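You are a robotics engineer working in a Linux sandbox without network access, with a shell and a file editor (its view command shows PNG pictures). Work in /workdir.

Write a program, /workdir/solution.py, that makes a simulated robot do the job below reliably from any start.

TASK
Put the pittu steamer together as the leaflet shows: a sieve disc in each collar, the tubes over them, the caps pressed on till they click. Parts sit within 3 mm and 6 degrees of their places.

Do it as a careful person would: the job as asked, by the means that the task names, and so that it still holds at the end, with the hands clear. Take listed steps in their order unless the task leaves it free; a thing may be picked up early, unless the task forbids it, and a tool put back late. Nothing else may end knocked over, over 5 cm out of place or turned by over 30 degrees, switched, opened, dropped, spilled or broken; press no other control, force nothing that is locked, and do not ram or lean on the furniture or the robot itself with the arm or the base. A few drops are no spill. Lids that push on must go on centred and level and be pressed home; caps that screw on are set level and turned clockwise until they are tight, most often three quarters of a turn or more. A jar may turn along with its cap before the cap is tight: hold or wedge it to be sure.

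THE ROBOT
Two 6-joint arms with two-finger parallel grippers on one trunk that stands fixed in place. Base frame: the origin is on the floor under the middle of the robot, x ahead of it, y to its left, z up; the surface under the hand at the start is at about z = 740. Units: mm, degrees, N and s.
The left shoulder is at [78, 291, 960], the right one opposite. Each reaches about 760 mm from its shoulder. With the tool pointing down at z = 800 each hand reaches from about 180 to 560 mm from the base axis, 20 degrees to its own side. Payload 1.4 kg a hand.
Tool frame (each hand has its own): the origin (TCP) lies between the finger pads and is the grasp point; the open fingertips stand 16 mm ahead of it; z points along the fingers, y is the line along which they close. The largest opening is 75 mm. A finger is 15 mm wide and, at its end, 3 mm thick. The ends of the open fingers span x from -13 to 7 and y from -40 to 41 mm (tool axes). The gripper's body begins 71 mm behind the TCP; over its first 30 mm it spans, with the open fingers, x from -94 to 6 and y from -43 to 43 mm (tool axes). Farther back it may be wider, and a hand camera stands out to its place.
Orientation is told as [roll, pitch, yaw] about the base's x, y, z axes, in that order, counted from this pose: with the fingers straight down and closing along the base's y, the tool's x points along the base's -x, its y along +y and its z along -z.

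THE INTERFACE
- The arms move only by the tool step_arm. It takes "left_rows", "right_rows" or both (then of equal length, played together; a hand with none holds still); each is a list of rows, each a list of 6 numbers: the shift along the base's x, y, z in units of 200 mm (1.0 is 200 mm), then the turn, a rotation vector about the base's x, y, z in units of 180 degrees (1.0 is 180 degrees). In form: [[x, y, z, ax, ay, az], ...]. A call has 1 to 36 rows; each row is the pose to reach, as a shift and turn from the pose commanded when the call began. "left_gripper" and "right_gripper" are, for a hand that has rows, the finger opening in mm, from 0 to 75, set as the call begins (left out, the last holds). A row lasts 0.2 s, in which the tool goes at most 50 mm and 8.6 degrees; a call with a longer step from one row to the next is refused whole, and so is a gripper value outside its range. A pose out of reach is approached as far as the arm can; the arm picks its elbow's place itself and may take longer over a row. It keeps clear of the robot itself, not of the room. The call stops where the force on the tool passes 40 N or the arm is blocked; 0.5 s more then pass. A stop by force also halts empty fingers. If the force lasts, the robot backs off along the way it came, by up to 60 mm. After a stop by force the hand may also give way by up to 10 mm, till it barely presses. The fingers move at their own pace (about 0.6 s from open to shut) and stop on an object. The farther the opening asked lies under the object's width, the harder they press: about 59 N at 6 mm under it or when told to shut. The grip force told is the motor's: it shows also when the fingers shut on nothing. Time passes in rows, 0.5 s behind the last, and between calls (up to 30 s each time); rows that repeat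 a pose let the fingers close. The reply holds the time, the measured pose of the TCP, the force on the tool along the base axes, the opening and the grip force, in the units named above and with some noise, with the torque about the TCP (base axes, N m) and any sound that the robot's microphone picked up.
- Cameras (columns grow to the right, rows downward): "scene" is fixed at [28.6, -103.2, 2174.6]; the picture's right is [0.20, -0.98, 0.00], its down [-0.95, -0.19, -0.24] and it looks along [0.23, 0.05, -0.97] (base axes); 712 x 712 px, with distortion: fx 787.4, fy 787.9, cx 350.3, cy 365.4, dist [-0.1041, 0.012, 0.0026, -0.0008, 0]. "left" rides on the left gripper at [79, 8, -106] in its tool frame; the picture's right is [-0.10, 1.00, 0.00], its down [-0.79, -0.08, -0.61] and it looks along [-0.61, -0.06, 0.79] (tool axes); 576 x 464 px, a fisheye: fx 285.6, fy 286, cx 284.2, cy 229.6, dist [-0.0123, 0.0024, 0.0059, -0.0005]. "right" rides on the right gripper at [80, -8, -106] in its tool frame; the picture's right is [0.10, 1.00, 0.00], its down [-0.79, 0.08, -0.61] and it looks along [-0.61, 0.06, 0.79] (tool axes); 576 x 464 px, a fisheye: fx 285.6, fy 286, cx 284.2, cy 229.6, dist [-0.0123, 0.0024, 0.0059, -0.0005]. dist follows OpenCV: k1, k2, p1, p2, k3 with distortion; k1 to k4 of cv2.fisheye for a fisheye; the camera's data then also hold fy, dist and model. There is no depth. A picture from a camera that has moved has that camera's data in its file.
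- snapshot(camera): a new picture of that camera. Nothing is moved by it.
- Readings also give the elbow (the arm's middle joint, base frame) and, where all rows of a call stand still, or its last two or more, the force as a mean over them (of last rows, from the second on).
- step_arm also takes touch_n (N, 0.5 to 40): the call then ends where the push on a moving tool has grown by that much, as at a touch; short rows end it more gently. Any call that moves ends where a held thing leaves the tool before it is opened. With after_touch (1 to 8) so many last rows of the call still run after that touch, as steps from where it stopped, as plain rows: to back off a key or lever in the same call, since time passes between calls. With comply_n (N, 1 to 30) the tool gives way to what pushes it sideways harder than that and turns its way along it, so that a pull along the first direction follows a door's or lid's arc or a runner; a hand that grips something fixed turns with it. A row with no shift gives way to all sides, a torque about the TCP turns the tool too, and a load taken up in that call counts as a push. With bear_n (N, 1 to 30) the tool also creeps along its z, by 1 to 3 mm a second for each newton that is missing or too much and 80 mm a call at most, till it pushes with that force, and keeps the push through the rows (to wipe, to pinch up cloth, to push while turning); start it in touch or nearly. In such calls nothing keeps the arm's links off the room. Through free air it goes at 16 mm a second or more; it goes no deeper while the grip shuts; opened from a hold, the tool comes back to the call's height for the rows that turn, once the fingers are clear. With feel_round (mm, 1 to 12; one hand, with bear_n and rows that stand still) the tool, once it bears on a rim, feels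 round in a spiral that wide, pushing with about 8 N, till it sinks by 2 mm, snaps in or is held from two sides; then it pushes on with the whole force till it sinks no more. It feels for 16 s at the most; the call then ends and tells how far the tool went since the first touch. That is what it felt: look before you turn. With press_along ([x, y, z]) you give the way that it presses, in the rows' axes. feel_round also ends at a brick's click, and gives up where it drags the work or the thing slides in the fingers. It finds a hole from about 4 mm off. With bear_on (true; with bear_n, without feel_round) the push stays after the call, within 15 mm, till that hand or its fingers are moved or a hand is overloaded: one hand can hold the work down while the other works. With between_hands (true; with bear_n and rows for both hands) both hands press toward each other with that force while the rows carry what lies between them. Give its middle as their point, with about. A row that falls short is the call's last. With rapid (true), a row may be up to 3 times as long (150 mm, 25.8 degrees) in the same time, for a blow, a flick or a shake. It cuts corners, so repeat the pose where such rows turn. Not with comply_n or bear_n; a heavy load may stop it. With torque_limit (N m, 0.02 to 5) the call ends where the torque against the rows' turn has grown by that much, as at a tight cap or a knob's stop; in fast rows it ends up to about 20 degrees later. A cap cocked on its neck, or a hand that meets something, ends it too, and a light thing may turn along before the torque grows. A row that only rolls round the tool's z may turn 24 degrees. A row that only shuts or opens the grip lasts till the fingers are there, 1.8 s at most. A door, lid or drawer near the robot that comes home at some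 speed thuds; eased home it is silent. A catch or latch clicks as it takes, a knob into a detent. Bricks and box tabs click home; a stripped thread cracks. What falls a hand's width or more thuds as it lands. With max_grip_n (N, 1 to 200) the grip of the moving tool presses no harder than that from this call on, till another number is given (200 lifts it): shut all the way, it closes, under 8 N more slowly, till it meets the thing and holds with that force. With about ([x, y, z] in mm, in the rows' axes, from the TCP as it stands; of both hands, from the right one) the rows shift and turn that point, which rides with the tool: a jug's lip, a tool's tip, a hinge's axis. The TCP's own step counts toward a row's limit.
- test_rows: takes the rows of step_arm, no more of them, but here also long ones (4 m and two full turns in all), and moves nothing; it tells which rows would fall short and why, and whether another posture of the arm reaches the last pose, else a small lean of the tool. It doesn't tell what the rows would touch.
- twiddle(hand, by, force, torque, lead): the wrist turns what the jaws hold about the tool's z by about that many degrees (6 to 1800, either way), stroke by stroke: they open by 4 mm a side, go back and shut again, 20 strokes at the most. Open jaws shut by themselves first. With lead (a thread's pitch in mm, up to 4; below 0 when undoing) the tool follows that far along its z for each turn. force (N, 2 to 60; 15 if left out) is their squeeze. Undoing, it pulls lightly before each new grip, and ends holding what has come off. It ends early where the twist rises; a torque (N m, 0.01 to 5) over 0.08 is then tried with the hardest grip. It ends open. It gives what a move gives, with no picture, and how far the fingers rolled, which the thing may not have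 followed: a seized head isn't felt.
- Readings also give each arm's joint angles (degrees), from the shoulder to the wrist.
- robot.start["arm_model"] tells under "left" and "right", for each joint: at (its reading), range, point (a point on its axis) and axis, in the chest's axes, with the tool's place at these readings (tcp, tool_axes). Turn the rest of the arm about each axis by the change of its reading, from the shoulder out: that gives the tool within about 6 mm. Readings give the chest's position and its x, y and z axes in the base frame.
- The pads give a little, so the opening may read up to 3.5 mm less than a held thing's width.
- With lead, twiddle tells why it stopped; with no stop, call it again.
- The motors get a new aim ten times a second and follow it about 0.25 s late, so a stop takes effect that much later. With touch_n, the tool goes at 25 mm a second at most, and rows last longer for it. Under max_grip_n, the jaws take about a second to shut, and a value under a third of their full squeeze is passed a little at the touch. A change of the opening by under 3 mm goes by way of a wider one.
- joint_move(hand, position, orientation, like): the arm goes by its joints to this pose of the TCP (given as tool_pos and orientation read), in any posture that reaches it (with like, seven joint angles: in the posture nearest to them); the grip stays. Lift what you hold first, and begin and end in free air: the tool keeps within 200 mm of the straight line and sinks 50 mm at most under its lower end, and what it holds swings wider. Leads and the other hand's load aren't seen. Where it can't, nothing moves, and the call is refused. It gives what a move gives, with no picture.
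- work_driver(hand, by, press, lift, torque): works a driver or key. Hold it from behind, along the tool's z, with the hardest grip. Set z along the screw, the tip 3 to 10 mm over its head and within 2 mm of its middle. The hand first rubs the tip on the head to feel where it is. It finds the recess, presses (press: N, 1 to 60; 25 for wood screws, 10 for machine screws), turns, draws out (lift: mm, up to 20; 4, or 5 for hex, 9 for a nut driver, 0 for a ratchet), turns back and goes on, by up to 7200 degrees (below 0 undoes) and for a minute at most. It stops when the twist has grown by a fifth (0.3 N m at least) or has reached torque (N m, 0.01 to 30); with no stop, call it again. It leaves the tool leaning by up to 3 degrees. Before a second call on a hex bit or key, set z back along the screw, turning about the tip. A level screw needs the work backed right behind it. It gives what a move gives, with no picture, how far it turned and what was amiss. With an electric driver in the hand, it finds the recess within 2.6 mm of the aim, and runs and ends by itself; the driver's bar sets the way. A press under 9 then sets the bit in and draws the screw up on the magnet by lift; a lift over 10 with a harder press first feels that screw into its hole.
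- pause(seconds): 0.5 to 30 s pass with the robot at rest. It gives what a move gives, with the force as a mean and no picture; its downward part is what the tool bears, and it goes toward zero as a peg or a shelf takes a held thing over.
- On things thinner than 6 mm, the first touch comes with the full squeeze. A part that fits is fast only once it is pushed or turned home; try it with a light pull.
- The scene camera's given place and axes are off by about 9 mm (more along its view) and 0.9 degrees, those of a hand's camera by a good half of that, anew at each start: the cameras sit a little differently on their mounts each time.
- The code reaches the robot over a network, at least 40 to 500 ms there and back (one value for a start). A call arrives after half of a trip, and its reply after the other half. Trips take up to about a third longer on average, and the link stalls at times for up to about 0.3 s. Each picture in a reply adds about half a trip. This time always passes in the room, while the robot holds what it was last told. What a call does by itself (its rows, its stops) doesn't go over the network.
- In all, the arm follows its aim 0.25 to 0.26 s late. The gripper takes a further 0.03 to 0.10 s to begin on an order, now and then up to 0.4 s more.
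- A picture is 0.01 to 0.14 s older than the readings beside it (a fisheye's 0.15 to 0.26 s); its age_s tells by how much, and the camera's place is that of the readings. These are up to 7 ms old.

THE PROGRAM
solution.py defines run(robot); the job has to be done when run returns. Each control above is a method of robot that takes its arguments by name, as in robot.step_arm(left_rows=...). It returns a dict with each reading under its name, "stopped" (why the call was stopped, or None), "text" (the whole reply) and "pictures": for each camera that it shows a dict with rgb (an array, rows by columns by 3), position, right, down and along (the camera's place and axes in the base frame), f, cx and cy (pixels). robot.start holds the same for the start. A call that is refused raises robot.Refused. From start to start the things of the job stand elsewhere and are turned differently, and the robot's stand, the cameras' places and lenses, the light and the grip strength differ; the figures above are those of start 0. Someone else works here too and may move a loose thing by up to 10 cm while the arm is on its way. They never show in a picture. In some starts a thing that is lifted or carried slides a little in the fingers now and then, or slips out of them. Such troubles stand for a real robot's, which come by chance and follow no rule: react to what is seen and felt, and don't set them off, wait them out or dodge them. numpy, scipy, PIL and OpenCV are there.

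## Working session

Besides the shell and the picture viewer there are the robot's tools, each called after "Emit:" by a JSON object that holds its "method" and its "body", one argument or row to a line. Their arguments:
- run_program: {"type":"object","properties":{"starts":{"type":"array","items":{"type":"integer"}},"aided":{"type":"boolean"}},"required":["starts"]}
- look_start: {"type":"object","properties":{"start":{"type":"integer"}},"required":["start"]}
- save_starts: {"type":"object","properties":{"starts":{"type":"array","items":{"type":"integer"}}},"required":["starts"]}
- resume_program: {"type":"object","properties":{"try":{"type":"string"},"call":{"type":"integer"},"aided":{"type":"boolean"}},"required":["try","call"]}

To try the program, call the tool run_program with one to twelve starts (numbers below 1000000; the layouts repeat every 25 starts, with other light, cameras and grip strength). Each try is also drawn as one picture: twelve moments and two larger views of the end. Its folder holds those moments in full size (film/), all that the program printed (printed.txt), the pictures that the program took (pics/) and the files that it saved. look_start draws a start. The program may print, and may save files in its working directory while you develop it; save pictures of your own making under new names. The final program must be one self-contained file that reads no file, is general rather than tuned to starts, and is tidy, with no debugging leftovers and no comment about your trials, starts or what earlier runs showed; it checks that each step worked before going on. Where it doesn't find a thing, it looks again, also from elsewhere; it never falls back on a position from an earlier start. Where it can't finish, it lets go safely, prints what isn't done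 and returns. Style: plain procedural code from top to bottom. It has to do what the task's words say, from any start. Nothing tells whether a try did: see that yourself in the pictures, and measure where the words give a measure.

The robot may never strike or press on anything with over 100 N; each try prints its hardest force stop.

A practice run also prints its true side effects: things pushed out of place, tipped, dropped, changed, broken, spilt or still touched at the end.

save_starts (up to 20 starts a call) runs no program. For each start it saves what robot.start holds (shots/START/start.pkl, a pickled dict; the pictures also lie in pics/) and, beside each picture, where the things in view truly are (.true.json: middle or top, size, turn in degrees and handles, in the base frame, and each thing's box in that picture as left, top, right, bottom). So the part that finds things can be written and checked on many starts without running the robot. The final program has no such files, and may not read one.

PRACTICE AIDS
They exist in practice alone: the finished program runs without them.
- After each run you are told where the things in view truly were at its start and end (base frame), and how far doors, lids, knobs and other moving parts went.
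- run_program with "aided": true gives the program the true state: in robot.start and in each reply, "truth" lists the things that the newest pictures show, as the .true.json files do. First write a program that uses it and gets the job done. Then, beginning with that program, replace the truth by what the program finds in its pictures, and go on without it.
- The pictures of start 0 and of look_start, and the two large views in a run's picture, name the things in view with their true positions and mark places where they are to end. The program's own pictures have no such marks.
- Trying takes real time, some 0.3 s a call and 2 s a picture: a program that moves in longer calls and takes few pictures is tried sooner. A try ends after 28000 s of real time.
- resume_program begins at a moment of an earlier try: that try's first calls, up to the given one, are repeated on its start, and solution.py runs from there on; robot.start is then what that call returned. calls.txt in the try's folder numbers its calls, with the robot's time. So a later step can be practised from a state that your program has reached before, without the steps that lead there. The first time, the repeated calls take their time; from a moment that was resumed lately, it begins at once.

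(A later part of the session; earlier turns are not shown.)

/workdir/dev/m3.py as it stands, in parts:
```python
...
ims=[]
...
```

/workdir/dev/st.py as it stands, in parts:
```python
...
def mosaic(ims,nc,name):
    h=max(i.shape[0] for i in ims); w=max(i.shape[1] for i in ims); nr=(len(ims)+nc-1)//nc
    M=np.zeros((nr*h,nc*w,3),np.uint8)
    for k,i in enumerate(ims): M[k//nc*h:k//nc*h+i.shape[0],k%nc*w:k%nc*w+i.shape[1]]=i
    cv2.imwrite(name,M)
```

```bash
cd /workdir; cat src/2_vision.py
```

```text
# ---------------------------------------------------------------- pictures

def project(lens, points):
    """Pixels of points given in the camera's frame."""
    x, y, z, k = points[..., 0], points[..., 1], points[..., 2], lens["dist"]
    if lens["model"] == "fisheye":
        out = np.hypot(x, y) + 1e-6
        angle = np.arctan2(out, z)
        bent = np.minimum(angle * angle, 2.0)
        scale = angle * (1 + bent * (k[0] + bent * (k[1] + bent * (k[2] + bent * k[3])))) / out
        u, v = x * scale, y * scale
    else:
        a, b = x / z, y / z
        bent = np.minimum(a * a + b * b, 1.5)
        scale = 1 + bent * (k[0] + bent * (k[1] + bent * k[4]))
        u = a * scale + 2 * k[2] * a * b + k[3] * (bent + 2 * a * a)
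        v = b * scale + k[2] * (bent + 2 * b * b) + 2 * k[3] * a * b
    return np.stack([lens["f"] * u + lens["cx"], lens["fy"] * v + lens["cy"]], -1)


def pixels(shot, points):
    return project(shot["lens"], carry(inv(shot["pose"]), points))


def sample(image, where, method=cv2.INTER_LINEAR):
    """The image's values at an array of pixels; zero outside it."""
    flat = where.reshape(-1, 2).astype(np.float32)
    padded = np.vstack([flat, np.zeros((-len(flat) % 256, 2), np.float32)]).reshape(-1, 256, 2)
    if not len(flat):
        return np.zeros(where.shape[:-1] + image.shape[2:])
    values = cv2.remap(image, padded, None, method).reshape((-1,) + image.shape[2:])
    return values[:len(flat)].reshape(where.shape[:-1] + image.shape[2:])


def read_camera(picture):
    pose = shift(*picture["position"])
    pose[:3, :3] = Rotation.from_matrix(np.array([picture[key] for key in ("right", "down", "along")]).T).as_matrix()
    return pose


def camera_pose(job, camera):
    if camera == "scene":
        return nudge(job["scene"]["pose"], job["scene"]["error"])
    arm = job["arms"][camera]
    return tool_pose(arm) @ nudge(arm["mount"], arm["error"][MOUNT])


def open_view(job, shot):
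    """1 where the picture shows the room, 0 where the robot itself or the lens's rim is in the way."""
    lens, mask = shot["lens"], np.ones(shot["colour"].shape[:2], np.uint8)
    for hand, arm in job["arms"].items():
        if hand == shot["camera"]:
            to_camera = inv(nudge(arm["mount"], arm["error"][MOUNT]))
            mask &= cv2.circle(np.zeros_like(mask), (int(lens["cx"]), int(lens["cy"])), 300, 1, -1)
            body = [(x, y, z) for x in (-94, 7) for y in (-43, 43) for z in (-70, -101)]
            body += [(-10, y, -150) for y in (-35, 35)]
            fingers = [(FINGER_CORNERS + (0, arm["opening"] / 2, 0)) * (1, side, 1) for side in (1, -1)]
            for corners in fingers + [body]:
                spots = project(lens, carry(to_camera, corners))
                cv2.fillConvexPoly(mask, cv2.convexHull(spots.astype(np.int32)), 0)
        else:
            centres, radii = body_balls(arm, true_joints(arm)[None], arm["opening"])
            sizes = (radii + 8) * lens["f"] / norm(centres[0] - shot["pose"][:3, 3], axis=1)
            for (u, v), size in zip(pixels(shot, centres[0]), sizes):
                cv2.circle(mask, (int(u), int(v)), int(size), 0, -1)
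    return cv2.erode(mask, np.ones((7, 7), np.uint8), borderValue=0).astype(np.float32)


def prepare(job, camera, picture, fingers_too=False):
    """A picture with what the fits need: colour, edges with their directions, and redness beside the table's wood."""
    red, green, blue = np.moveaxis(picture["rgb"].astype(np.float32), -1, 0)
    light = (red + green + blue) / 3
    colour = cv2.GaussianBlur(np.dstack([light, 1.2 * (red - blue), 0.6 * (red - 2 * green + blue)]), (0, 0), 0.6)
    redness = np.log(cv2.GaussianBlur(red + 4, (0, 0), 0.9) / cv2.GaussianBlur(blue + 4, (0, 0), 0.9))
    lens = {key: picture[key] for key in ("f", "fy", "cx", "cy", "model")}
    lens["dist"] = [float(k) for k in picture["dist"]]
    shot = dict(camera=camera, lens=lens, colour=colour, pose=camera_pose(job, camera))
    shot["mask"] = open_view(job, shot)
    if camera not in job["wood"]:
        spots = pixels(shot, np.c_[disc_grid(300, 12) * (0.6, 1.5) + (480, 0), np.full(len(disc_grid(300, 12)), TABLE)])
        spots = spots[sample(shot["mask"], spots) > 0.99]
        reds = sample(redness, spots)
        wooden = reds > np.percentile(reds, 80) - 0.15
        job["wood"][camera] = np.median(sample(light, spots)[wooden]), np.median(reds[wooden])
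    shot["colour"] /= job["wood"][camera][0]
    across, down = cv2.Sobel(colour, -1, 1, 0) / 8, cv2.Sobel(colour, -1, 0, 1) / 8
    xx, yy, xy = (across * across).sum(2), (down * down).sum(2), (across * down).sum(2)
    tensor = cv2.GaussianBlur(np.dstack([xx - yy, 2 * xy, xx + yy]), (0, 0), 0.9)
    shot["contrast"] = np.sqrt(tensor[..., 2])
    tint = np.clip((redness - job["wood"][camera][1]) / 0.25, -1, 1)
    shot["cues"] = np.dstack([tensor[..., :2] / (tensor[..., 2:] + 0.03**2), tint])
    if not fingers_too:
        shot["cues"] *= shot["mask"][..., None]
    return shot


def marks_of(shot, kind, pose, blockers=()):
    """A part's marks in the base frame, without those that the picture cannot show, and the share that is left.

    The face of an overturned part mirrors the table, so its tint does not count.
    """
    eye = shot["pose"][:3, 3]
    marks = placed(outline(kind, carry(inv(pose), eye)), pose)
    marks = marks[(marks[:, 7] == 0) | (pose[2, 2] > -0.4)]
    free = sample(shot["mask"], pixels(shot, marks[:, :3])) > 0.99
    for other, other_pose in blockers:
        if free.any():
            back = inv(other_pose)
            free[free] = ~hides(other, carry(back, marks[free, :3]), carry(back, eye))
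    return marks[free], free.mean() if len(free) else 0.0


def match(shot, marks, points, cues):
    """How well the edges and the tints agree with the picture, for each trial place of the marks' points."""
    normals = pixels(shot, marks[:, :3] + marks[:, 3:6]) - pixels(shot, marks[:, :3])
    double = 2 * np.arctan2(normals[:, 1], normals[:, 0])
    values, edge = sample(cues, pixels(shot, points.astype(np.float32))), marks[:, 7] == 0
    edges = (values[:, edge, 0] * np.cos(double[edge]) + values[:, edge, 1] * np.sin(double[edge])).sum(1)
    tints = (values[:, ~edge, 2] * marks[~edge, 7]).sum(1) + 0.5
    return edges / max(edge.sum(), 12) * np.clip(0.45 + 0.7 * tints / ((~edge).sum() + 1), 0.1, 1)


def match_steps(shot, marks, origin, steps, blur):
    """The match for each of many steps about origin, with the picture's cues blurred by so many pixels."""
    few, swings = marks[::1 + len(marks) // 70], Rotation.from_rotvec(steps[:, 3:], degrees=True).as_matrix()
    points = (few[:, :3] - origin) @ swings.transpose(0, 2, 1) + (origin + steps[:, :3])[:, None]
    return match(shot, few, points, cv2.GaussianBlur(shot["cues"], (0, 0), blur) if blur > 0.8 else shot["cues"])


def find_edges(shot, marks, window):
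    """Pixels from each mark to its edge, pixels per mm there, and how distinct the edge is."""
    spots = pixels(shot, marks[:, :3])
    normals = pixels(shot, marks[:, :3] + marks[:, 3:6] * 0.1) - spots
    scale = norm(normals, axis=1)
    normals /= scale[:, None]
    offsets = np.arange(-window - 1.5, window + 1.51, 0.5)
    lines = spots[:, None] + normals[:, None] * offsets[:, None]
    beside = normals[:, None, ::-1] * (1, -1)
    profile = sum(sample(shot["colour"], lines + beside * k, cv2.INTER_CUBIC) for k in (-1, 0, 1)) / 3
    slope, light = profile[:, 4:-2] - profile[:, 2:-4], profile[..., 0]
    inner, outer = light[:, 3:-3] - light[:, :-6], light[:, 3:-3] - light[:, 6:]
    ridge = np.minimum(inner, outer) / 2 + (inner + outer) / 4
    response = np.choose(marks[:, 6:7].astype(int), [norm(slope, axis=2), slope[..., 0], ridge])
    before, here, after, offsets = response[:, :-2], response[:, 1:-1], response[:, 2:], offsets[4:-4]
    peaks = np.where((here >= before) & (here >= after), np.maximum(here, 0), 0)
    best = np.arange(len(marks)), (np.sqrt(peaks) * (1 - 0.6 * (offsets / window) ** 2)).argmax(1)
    bend = np.minimum(before[best] - 2 * here[best] + after[best], -1e-6)
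    found = offsets[best[1]] + 0.5 * np.clip(0.5 * (before[best] - after[best]) / bend, -0.5, 0.5)
    return found, scale * 10, peaks[best] ** 2 / (peaks[best] ** 2 + 0.06**2)


def shift_per_step(marks, origin):
    """How far each mark moves along its normal for a step about origin."""
    return np.c_[marks[:, 3:6], np.radians(np.cross(marks[:, :3] - origin, marks[:, 3:6]))]


def fit_pose(shot, marks_at, pose, spread, random):
    """Fits an outline to the picture, near pose as far as the covariance spread allows.

    Returns the step from pose, the information that the picture gives on it, and the quality of the fit.
    """
    step, values, vectors = np.zeros(6), *np.linalg.eigh(spread)
    root = vectors * np.sqrt(np.maximum(values, 0))
    marks = marks_at(pose)
    if len(marks) < 14:
        return step, np.zeros((6, 6)), 0.0
    per_mm = shot["lens"]["f"] / norm(marks[:, :3].mean(0) - shot["pose"][:3, 3])
    doubt = per_mm * norm(shift_per_step(marks, pose[:3, 3]) @ root, axis=1).max()
    width = 1.6
    while doubt * width > 1.5 and len(marks) >= 14:
        reach = doubt * width
        steps = np.vstack([np.zeros(6), random.normal(size=(int(min(150 + 4 * reach**2, 3000)), 6)) @ root.T * width])
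        step = step + steps[match_steps(shot, marks, pose[:3, 3] + step[:3], steps, min(reach / 10, 2.5)).argmax()]
        marks = marks_at(nudge(pose, step))
        width *= 0.3
    for window in (5, 4, 3, 2, 2) if doubt > 2 else (3, 2, 2):
        moved = nudge(pose, step)
        marks = marks_at(moved)
        edges = marks[marks[:, 7] == 0]
        if len(edges) < 12:
            return step, np.zeros((6, 6)), 0.0
        found, scale, distinct = find_edges(shot, edges, window)
        noise = window / 3
        weights = distinct / (1 + (found / noise) ** 2) / noise**2
        rows = shift_per_step(edges, moved[:3, 3]) * scale[:, None]
        info = rows.T @ (rows * weights[:, None])
        step = spread @ np.linalg.solve(np.eye(6) + info @ spread, rows.T @ (weights * found) + info @ step)
    marks = marks_at(nudge(pose, step))
    return step, info, match(shot, marks, marks[None, :, :3], shot["cues"])[0]


def fit_sieve(shot, pose):
    """Fits a disc to the two rings of its holes. Returns its pose and the information on it, or None."""
    line, eye = np.arange(-26, 26.1, 0.25), shot["pose"][:3, 3]
    face = carry(pose, np.dstack([*np.meshgrid(line, line), np.full((len(line), len(line)), SIEVE_FACE)]))
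    light = sample(shot["colour"][..., 0], pixels(shot, face), cv2.INTER_CUBIC)
    xx, yy, xy = (ndimage.gaussian_filter(light, 4, order) for order in ((2, 0), (0, 2), (1, 1)))
    dip = ((xx + yy) / 2 - np.hypot((xx - yy) / 2, xy)) * (sample(shot["mask"], pixels(shot, face)) > 0.99)
    dip *= dip == ndimage.maximum_filter(dip, 13)
    holes = face[dip > max(0.5 * np.sort(dip, None)[-8], 0)]
    if len(holes) < 11:
        return None

    def misfit(step):
        back = inv(nudge(pose, np.r_[step, 0]))
        start, rays = carry(back, eye), (holes - eye) @ back[:3, :3].T
        out = norm(start[:2] + rays[:, :2] * (SIEVE_FACE - start[2]) / rays[:, 2:], axis=1)
        return np.r_[out - np.where(out < np.mean(SIEVE_RINGS), *SIEVE_RINGS), step[2:] / 40]

    centre = max(disc_grid(8, 0.7), key=lambda offset: np.exp(-misfit(np.r_[offset, 0, 0, 0]) ** 2).sum())
    fit = min((least_squares(misfit, np.r_[centre, 0, tilt], loss="arctan", f_scale=0.4) for tilt in disc_grid(6, 6)),
              key=lambda trial: trial.cost)
    count = (abs(fit.fun[:-3]) < 0.35).sum()
    log("  sieve", fit.x, count, "of", len(holes), level=2)  #dev
    if count < max(11, 0.55 * len(holes)):
        return None
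    return nudge(pose, np.r_[fit.x, 0]), np.pad(fit.jac.T @ fit.jac / 0.12**2, (0, 1))


# ---------------------------------------------------------------- the filter

ARM_MEAN = np.array([[0, 0.9, 0.1, 0.4, 0, 0], [1, 0, 0, 0, -1.15, 0], [0, 0, 0, 0, 0, 0], [0, 0, 2, 0, 0, 0],
                     [0.05, 0.02, 0.01, 0.02, 0.03, 0.02]]).ravel()
ARM_SPREAD = np.array([[0.7, 0.5, 0.4, 2.3, 1.8, 2.0], [3, 2.5, 2, 0.2, 0.3, 0.1], [0.5, 0.5, 0.5, 0.1, 0.1, 0.1],
                       [4.5, 3.5, 6, 0.3, 0.3, 0.3], [0.06, 0.05, 0.05, 0.06, 0.08, 0.08]]).ravel()
GOOD_FIT, CLEAR_FIT = 0.3, 0.55


def states(owner):
    """The filter's states that belong to an arm, a part or the scene camera."""
    return slice(owner["slot"], owner["slot"] + owner["size"])


def forget(job, part, spread):
    """Cuts a part's ties to the other estimates and gives it this covariance."""
    job["spread"][states(part), :] = job["spread"][:, states(part)] = 0
    job["spread"][states(part), states(part)] = spread


def arm_effect(job, arm, point):
    """The step about point by which the tool is off, for each state of the filter."""
    base = true_base(arm)
    frames = links(arm["hand"], base, true_joints(arm))
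    effect = np.zeros((6, len(job["spread"])))
    moves = jacobian(arm["hand"], frames, point)
    effect[:, states(arm)] = np.c_[moves, lever(base[:3, 3], point), lever(frames[-1][:3, 3], point),
                                   np.zeros((6, 6)), moves * arm["play"]]
    return effect


def camera_effect(job, camera, point):
    """The step about point by which the camera is off, for each state of the filter."""
    swing = lever(camera_pose(job, camera)[:3, 3], point)
    if camera == "scene":
        effect = np.zeros((6, len(job["spread"])))
        effect[:, states(job["scene"])] = swing
        return effect
    arm = job["arms"][camera]
    effect = arm_effect(job, arm, point)
    effect[:, states(arm)][:, MOUNT] = swing @ in_axes(tool_pose(arm))
    return effect


def part_effect(job, part):
    """The step by which the part is off, for each state of the filter."""
    if part["arm"] is None:
        effect = np.zeros((6, len(job["spread"])))
        effect[:, states(part)] = np.eye(6)
        return effect
    effect = arm_effect(job, part["arm"], part_pose(part)[:3, 3])
    effect[:, states(part)] = in_axes(tool_pose(part["arm"]))
    return effect


def measurement_noise(shot, origin, step, info):
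    """The covariance of a fit, with room for the errors that its marks share."""
    sight = origin - shot["pose"][:3, 3]
    noise = 3 * inv(info + np.eye(6) * 1e-5) + np.diag([0.2, 0.2, 0.2, 0.12, 0.12, 0.12]) ** 2
    noise[:3, :3] += np.outer(sight, sight) * 0.004**2
    noise[:3, :3] += np.eye(3) * ((0.15 * norm(sight) / shot["lens"]["f"]) ** 2 + (0.03 * norm(step[:3])) ** 2)
    return noise


def correct(job, effect, step, noise):
    """The Kalman update for a measured step, of which effect tells how it follows from the states."""
    gain = job["spread"] @ effect.T @ inv(effect @ job["spread"] @ effect.T + noise)
    change = gain @ step
    job["spread"] -= gain @ effect @ job["spread"]
    job["spread"] = (job["spread"] + job["spread"].T) / 2
    for owner in (*job["arms"].values(), job["scene"]):
        owner["error"] = owner["error"] + change[states(owner)]
    for part in job["parts"]:
        if part["pose"] is not None:
            part["pose"] = nudge(part["pose"], change[states(part)])


def unbiased(step, info, spread):
    """Takes the pull of the prior back out of a fitted step."""
    return step + inv(info + np.eye(6) * 1e-5) @ np.linalg.solve(spread + np.eye(6) * 1e-9, step)


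def fit_mount(job, shot):
    """Finds how a hand's camera sits on its mount from the fingers that it shows."""
    arm = job["arms"][shot["camera"]]
    tool = tool_pose(arm)
    marks = finger_outline(arm["opening"], carry(inv(tool), shot["pose"][:3, 3]))
    effect = arm_effect(job, arm, tool[:3, 3]) - camera_effect(job, arm["hand"], tool[:3, 3])
    spread = effect @ job["spread"] @ effect.T
    step, info, quality = fit_pose(shot, lambda at: placed(marks, at), tool, spread, job["random"])
    if quality > GOOD_FIT:
        correct(job, effect, unbiased(step, info, spread), 2 * inv(info + np.eye(6) * 1e-5) + np.eye(6) * 0.1**2)
    return quality > GOOD_FIT


def blockers_of(job, part):
    return [(other["kind"], part_pose(other)) for other in known(job) if other is not part]


def slack_of(part, amount):
    """The covariance of how far a part may have got from its estimate; a held one slides and turns between the pads."""
    turning, little = 2.0 * (part["kind"] == "lid"), min(amount, 2.0) / amount
    if part["arm"] is not None:
        swing = lever(UP * part["arm"]["plan"]["grip"]["ahead"], part["pose"][:3, 3])
        rolling = 2.5 if part["kind"] == "pot" else 0.4
        return swing @ np.diag([1.0, 0.3 * little, 1.0, rolling * little, 1.2, 0.4 * little]) ** 2 @ swing.T * amount**2
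    if astray(part):
        swing = lever(middle_of(part["kind"], part["pose"]), part["pose"][:3, 3])
        return swing @ np.diag([1.0, 1.0, 0.8 * little, 1.2 * little, 1.2 * little, 1.5]) ** 2 @ swing.T * amount**2
    if part["seat"] is None:
        return np.diag([1.0, 1.0, 0.3 * turning, 0.25 * turning, 0.25 * turning, turning]) ** 2 * amount**2
    if part["done"]:
        return np.diag([0.6, 0.6, 0.2 * little, 0.3 * little, 0.3 * little, turning / 2]) ** 2 * amount**2
    return np.diag([1.0, 1.0, 1.5 * little, 1.5 * little, 1.5 * little, turning]) ** 2 * amount**2


def shows_hole(shot, pose):
    """Whether the dark hole of a collar shows where a disc at pose would cover it."""
    hole, rim = disc_grid(3, 1.5), circle(np.arange(12) * np.pi / 6) * 23 + UP * 4
    light = [sample(shot["colour"][..., 0], pixels(shot, carry(pose, points)))
             for points in (np.c_[hole, np.full(len(hole), -11.0)], rim)]
    log("  hole", round(np.median(light[0]) / np.median(light[1]), 2), level=2)  #dev
    return np.median(light[0]) < 0.25 * np.median(light[1])


def locate(job, shot, part, amount):
    """Fits a part near its estimate, with so much slack.

    Returns the fit, False where the part is not there, or None where the picture cannot tell.
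    """
    shot["pose"] = camera_pose(job, shot["camera"])
    pose, kind, slack = part_pose(part), part["kind"], slack_of(part, amount)
    origin, eye = pose[:3, 3], shot["pose"][:3, 3]
    blockers = [(other, at) for other, at in blockers_of(job, part) if may_hide(eye, pose, kind, at, other)]
    marks, share = marks_of(shot, kind, pose, blockers)
    if share < 0.25 or len(marks) < 18 or SHAPES[kind]["radius"] * shot["lens"]["f"] / norm(origin - eye) < 7:
        return None
    effect = part_effect(job, part) - camera_effect(job, shot["camera"], origin)
    expected = effect @ job["spread"] @ effect.T + np.eye(6) * 1e-4
    own = effect[:, states(part)]
    spread = expected + own @ slack @ own.T + np.diag([0.4, 0.4, 0.4, 0.1, 0.1, 0.1]) ** 2
    step, info, quality = fit_pose(shot, lambda at: marks_of(shot, kind, at, blockers)[0], pose, spread, job["random"])
    measured = unbiased(step, info, spread)
    face_shows = norm(origin - eye) < min(250, 5 * carry(inv(pose), eye)[2])
    sieve = kind == "disc" and face_shows and fit_sieve(shot, nudge(pose, step))
    if sieve:
        step = measured = step_between(pose, sieve[0])
        info, quality = sieve[1], 0.9
    elif kind == "disc" and part["seat"]:
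        return False if share > 0.7 and shows_hole(shot, pose) else None
    part["quality"] = quality  #dev
    if quality < (GOOD_FIT if amount < 4 else CLEAR_FIT - 0.1):
        return False if share > 0.6 else None
    return dict(pose=nudge(pose, step), quality=quality, effect=effect, expected=expected, spread=spread, slack=slack,
                step=measured, noise=measurement_noise(shot, origin, step, info))


def track(job, shot, part, amounts):
    """Locates a part, with more and more slack till the fit is clear, and learns from that.

    A part that lies far from its estimate is taken to have moved. Returns what locate does.
    """
    fit = locate(job, shot, part, amounts[0])
    for amount in amounts[1:]:
        if fit is False or fit and fit["quality"] < CLEAR_FIT:
            trial = locate(job, shot, part, amount)
            fit = trial if trial and trial["quality"] > (fit and fit["quality"]) + 0.1 else fit
    if fit:
        surprise = fit["step"] @ np.linalg.solve(fit["expected"] + fit["noise"], fit["step"])
        part["surprise"], part["quality"] = surprise, fit["quality"]  #dev
        if surprise > 25:
            job["spread"][states(part), states(part)] += fit["slack"]
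            surprise = fit["step"] @ np.linalg.solve(fit["spread"] + fit["noise"], fit["step"])
        correct(job, fit["effect"], fit["step"], fit["noise"] * max(1.0, surprise / 12))
    return fit


def may_hide(eye, pose, kind, other_pose, other_kind):
    """Whether the other part is near enough to the line of sight to hide some of this one."""
    (middle, reach), (other, other_reach) = [
        (middle_of(name, at), np.hypot(SHAPES[name]["radius"], SHAPES[name]["height"] / 2))
        for at, name in ((pose, kind), (other_pose, other_kind))]
    share = np.clip((other - eye) @ (middle - eye) / norm(middle - eye) ** 2, 0, 1)
    return norm(eye + share * (middle - eye) - other) < reach + other_reach


# ---------------------------------------------------------------- finding things on the table

CELL = 4.0
TILE = 16
AREA_CORNER = np.array([190.0, -670.0])
AREA_CELLS = (11 * TILE, 20 * TILE)


def cell_places():
    """The x and y of each cell of the table's map."""
    return np.moveaxis(np.indices(AREA_CELLS), 0, -1) * CELL + AREA_CORNER


def score_map(shot, kind, blockers, rest, region):
    """For each cell of the region, how well the part would match there and how much the picture counts.

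    rest is the part's pose where it lies over the origin.
    """
    places, scores, counts = cell_places(), np.zeros(AREA_CELLS), np.zeros(AREA_CELLS)
    eye = shot["pose"][:3, 3]
    for i in range(0, AREA_CELLS[0], TILE):
        for j in range(0, AREA_CELLS[1], TILE):
            tile = np.s_[i:i + TILE, j:j + TILE]
            cells = np.c_[places[tile].reshape(-1, 2), np.zeros(TILE * TILE)]
            pose, offsets = shift(*cells.mean(0)) @ rest, cells - cells.mean(0)
            middle = middle_of(kind, pose)
            size = SHAPES[kind]["radius"] * shot["lens"]["f"] / norm(middle - eye)
            shows = region[tile].any() and sample(shot["mask"], pixels(shot, middle + offsets[::5])).any()
            if size < 7 or not shows:
                continue
            marks = outline(kind, carry(inv(pose), eye))
            if kind == "lid":
                marks = marks[(norm(marks[:, :2], axis=1) > 80) | (marks[:, 7] != 0)]
            marks = placed(marks[::1 + len(marks) // 60], pose)
            points = offsets[:, None] + marks[:, :3]
            few = points[:, ::6].reshape(-1, 3)
            free = sample(shot["mask"], pixels(shot, few)) > 0.99
            for other, at in blockers:
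                if may_hide(eye, pose, "pot", at, other):
                    free &= ~hides(other, carry(inv(at), few), carry(inv(at), eye))
            share = free.reshape(len(cells), -1).mean(1)
            scores[tile] = (match(shot, marks, points, shot["cues"]) / np.maximum(share, 0.6)).reshape(TILE, TILE)
            counts[tile] = (np.clip(2 * share - 0.6, 0, 1) * min(size / 14, 1)).reshape(TILE, TILE)
    return scores, counts * region


def best_cells(scores, count, apart):
    """The count highest peaks of a map, as (place, score)."""
    places, scores, peaks = cell_places(), scores.copy(), []
    for _ in range(count):
        cell = np.unravel_index(scores.argmax(), scores.shape)
        peaks.append((places[cell], scores[cell]))
        scores[norm(places - places[cell], axis=2) < apart] = -1
    return peaks


def on_wood(shot, kind, place):
    """Whether the table shows round a part at place, unlike round a drawing or a thing beyond its edge."""
    ring = circle(np.arange(24) * np.pi / 12) * (SHAPES[kind]["radius"] + 12) + (*place, TABLE)
    spots = pixels(shot, ring)[sample(shot["mask"], pixels(shot, ring)) > 0.99]
    return (sample(shot["cues"], spots)[:, 2] > -0.7).sum() > 0.3 * len(spots)


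def best_turn(shot, kind, pose):
    """The pose, a lid's turned about its axis as it matches best, and its score, which is less if much is hidden."""
    options = []
    for yaw in range(-60, 60, 6) if kind == "lid" else (0,):
        turned = pose @ turn(2, float(yaw))
        marks, share = marks_of(shot, kind, turned)
        trials = marks[:, :3] + np.c_[disc_grid(4, 2), np.zeros(13)][:, None]
        score = match(shot, marks, trials, shot["cues"]).max() if len(marks) >= 14 else 0.0
        options.append((turned, score * min(share / 0.8, 1)))
    return max(options, key=lambda option: option[1])


def polish(shots, kind, pose, blockers, random):
    """The pose near this one that matches all the pictures best, and its score."""
    freedom = np.array([1, 1, 1, 1.5, 1.5, 1.5] if pose[2, 3] > TABLE + 1 else [1, 1, 0, 0, 0, 1.5])
    for width in (4.0, 3.0, 2.0, 1.2, 0.7):
        steps = np.vstack([np.zeros(6), random.normal(size=(400, 6)) * freedom * width])
        middle, total, weights = middle_of(kind, pose), np.zeros(len(steps)), 0.5
        for shot in shots:
            marks, share = marks_of(shot, kind, pose, blockers)
            per_mm = shot["lens"]["f"] / norm(middle - shot["pose"][:3, 3])
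            weight = np.clip(2 * share - 0.6, 0, 1) * min(per_mm, 1) ** 2 * 2
            if len(marks) >= 14:
                total += weight * match_steps(shot, marks, middle, steps, 0.7 * per_mm * width)
                weights += weight
        pose = shift(*middle) @ nudge(np.eye(4), steps[total.argmax()]) @ shift(*-middle) @ pose
    return pose, total.max() / weights
```

```bash
cd /workdir/runs/029_start42728; ls o2[5-9]*.jpg o3[0-4]*.jpg; ls pics | sed -n 1,400p | grep -E '^(25[5-9]|26[01]|27[6-9]|33[7-9]|340)' ; cd /workdir/dev; cat > k1.py <<'E'
from st import *
import sys
run=sys.argv[1]; ims=[]
for n in sys.argv[2:]:
    ims.append(cv2.imread(f'/workdir/runs/{run}/o{int(n):03d}.jpg'))
print([i.shape for i in ims])
mosaic(ims,2,'/tmp/a.png')
E
python k1.py 029_start42728 259 261 277 338; cat /workdir/src/6_survey.py | sed -n 1,140p
```

```text
o250.jpg
o252.jpg
o254.jpg
o257.jpg
o259.jpg
o261.jpg
o277.jpg
o279.jpg
o281.jpg
o283.jpg
o286.jpg
o288.jpg
o290.jpg
o300.jpg
o302.jpg
o304.jpg
o306.jpg
o309.jpg
o311.jpg
o314.jpg
o316.jpg
o318.jpg
o326.jpg
o328.jpg
o330.jpg
o332.jpg
o335.jpg
o338.jpg
o340.jpg
o349.jpg
[(928, 1152, 3), (928, 1152, 3), (928, 1152, 3), (928, 1152, 3)]


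# ---------------------------------------------------------------- looking

VIEWS = (((340, 230, 1000), -25, 10), ((370, 340, 970), 15, 15), ((470, 200, 980), 0, 30), ((260, 310, 990), -10, 8))
SURE = {"lid": 0.6, "pot": 0.7, "cap": 0.72, "disc": 0.62, "tube": 0.45}
FALLS = {  # how a fallen part may lie: the height of what bears it, and its tilt
    "pot": ((0, 12), (0, 24)),
    "lid": ((0, 14), (0, 28), (0, 42), (0, 56), (80, 0), (66, 12)),
    "disc": ((0, 128), (84, 0), (86, 22), (97, 0)),
    "cap": ((0, 141), (84, 20), (99, 0), (205, 0), (190, 25)),
    "tube": ((0, 90), (84, 0), (99, 0), (99, 90)),
}


def view_pose(hand, view):
    (x, y, z), yaw, lean = view
    return aim((x, y * SIDE[hand], z), yaw * SIDE[hand], lean)


def snap(job, camera, fingers_too=False):
    """Takes a picture; with fingers_too, the camera's mount is calibrated by it first."""
    picture = job["robot"].snapshot(camera=camera)["pictures"][camera]
    if fingers_too:
        fit_mount(job, prepare(job, camera, picture, True))
    shot = prepare(job, camera, picture)
    shot["rgb"] = picture["rgb"]  #dev
    return shot


def check_all(job, shot, first=()):
    """Tracks the parts in the picture, those in first at first and farther round. Returns the total quality.

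    A loose part that is missed more often than seen is given up.
    """
    covered = seated(job, "disc") + [pot for pot in known(job, "pot") for lid in known(job, "lid")
                                     if norm(part_pose(lid)[:3, 3] - part_pose(pot)[:3, 3] - UP * 74) < 30]
    total = 0.0
    for part in [*first] + [part for part in known(job) if part not in first]:
        amounts = (1.0, 4.0, 12.0) if part["arm"] else (1.5, 6.0) if part["done"] else (2.5, 10.0)
        fit = None if part in covered else track(job, shot, part, amounts if part in first else (1.0,))
        part["seen"] = fit and True  #dev
        if part in first:
            part["found"] = fit and True
        near = part in first or shot["camera"] == "scene" or norm((part_pose(part) - shot["pose"])[:3, 3]) < 350
        if fit or fit is False and near:
            part["trust"] = min(part["trust"] + 1, 2) if fit else max(part["trust"] - 1, -2)
            total += fit and fit["quality"]
        if part["trust"] < 0 and part["arm"] is None and not part["done"]:
            log("  GIVENUP", part["kind"], part["pose"][:3, 3])  #dev
            give_up(part)
    shot["pose"] = camera_pose(job, shot["camera"])
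    return total


def register(job, shot):
    """Tracks the parts while the camera's place is still in doubt: from several parts in turn, keeping the best."""
    owners = [job, job["scene"], *job["arms"].values(), *job["parts"]]
    before, trials = [dict(owner) for owner in owners], []
    for first in known(job)[:2] + known(job, "cap") + known(job, "disc")[:1] or [None]:
        job["spread"] = job["spread"].copy()
        total = check_all(job, shot, [first] if first else [])
        trials.append((total, [dict(owner) for owner in owners]))
        for owner, state in zip(owners, before):
            owner.update(state)
    log("  register", [round(t[0], 1) for t in trials])  #dev
    for owner, state in zip(owners, max(trials, key=lambda trial: trial[0])[1]):
        owner.update(state)
    shot["pose"] = camera_pose(job, shot["camera"])


def observe(job, camera, first=()):
    """Takes a picture and tracks the parts in it."""
    shot = snap(job, camera)
    check_all(job, shot, first)
    report(job, shot, first)  #dev
    return shot


def look_again(job, arm, parts):
    """Looks from the other hand for those of the parts that this hand's picture did not show."""
    unsure = [part for part in parts if part["pose"] is not None and not part["found"]]
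    if unsure:
        observe(job, next(hand for hand in SIDE if hand != arm["hand"]), unsure)


def vacant_for(job, radius):
    """The cells in the arms' range where something of this radius has room beside the known parts."""
    places = cell_places()
    vacant = np.any([norm(places - nominal_base(hand)[:2, 3], axis=2) < 760 for hand in SIDE], axis=0)
    for other in known(job):
        vacant &= other["arm"] is not None or gap_beside(other, places, radius) > -12
    return vacant


def discover(job, shot):
    """Searches the whole picture for the missing parts, standing on the table."""
    for kind in (kind for kind in SURE if missing(job, kind)):
        radius = SHAPES[kind]["radius"]
        scores, counts = score_map(shot, kind, blockers_of(job, None), shift(0, 0, TABLE), vacant_for(job, radius))
        peaks = best_cells(scores * (counts > 0.3), len(missing(job, kind)) + 4, 1.6 * radius)
        candidates = [best_turn(shot, kind, shift(*place, TABLE)) for place, score in peaks
                      if score > 0.25 and on_wood(shot, kind, place)]
        job.setdefault("cands", []).extend((shot["camera"], kind, *each) for each in candidates)  #dev
        for pose, score in sorted(candidates, key=lambda candidate: -candidate[1]):
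            for part in missing(job, kind)[:1] if score > SURE[kind] else ():
                part.update(pose=pose, trust=0)
                enter(job, shot, part)
                log("found", shot["camera"], kind, pose[:2, 3], round(score, 2))  #dev
                if not track(job, shot, part, (2.0,)):
                    give_up(part)
    measure_room(job)


def may_lie(job, above, kind, pose):
    """Whether a part has room at pose. An empty collar looks much like a disc, but its hole shows from above."""
    middle = middle_of(kind, pose)
    collars = [lid["pose"] @ shift(*point) for lid in known(job, "lid") for point in STEPS["disc"]["points"]]
    if kind == "disc" and any(norm(at[:2, 3] - middle[:2]) < 14 and shows_hole(above, at) for at in collars):
        return False
    gaps = [gaps_to(other, middle) for other in known(job) if other["kind"] not in ("pot", "lid")]
    return min(gaps, default=np.inf) > 0.3 * SHAPES[kind]["height"] and carry(pose, skin(kind))[:, 2].min() > TABLE - 7


def candidates_for(job, shots, kind, falls):
    """Rough poses in which a part may stand on the table or lie in one of these ways, the likeliest first."""
    blockers, candidates = blockers_of(job, None), []
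    blurred = [dict(shot, cues=cv2.GaussianBlur(shot["cues"], (0, 0), 1.2)) for shot in shots]
    on_pot = sum((gap_beside(pot, cell_places(), 0) < 5 for pot in known(job, "pot")), np.zeros(AREA_CELLS)) > 0
    for support, tilt in ((0, 0), *falls):
        region = on_pot if support else vacant_for(job, 0 if tilt else SHAPES[kind]["radius"])
        region = region & (job["floor"] > 0) if tilt else region
        for heading in range(0, 360, 360 if tilt == 0 else 15 if tilt == 90 else 30 if tilt > 30 else 45):
            rest = turn(2, float(heading)) @ resting(kind, TABLE + support, tilt)
            maps = np.array([score_map(shot, kind, blockers, rest, region) for shot in blurred])
            scores = maps.prod(1).sum(0) / (maps[:, 1].sum(0) + 0.7)
            candidates += [(shift(*place, 0) @ rest, score) for place, score in best_cells(scores, 6, 30) if score > 0]
    return [pose for pose, score in sorted(candidates, key=lambda candidate: -candidate[1])
            if may_lie(job, shots[0], kind, pose)]
```

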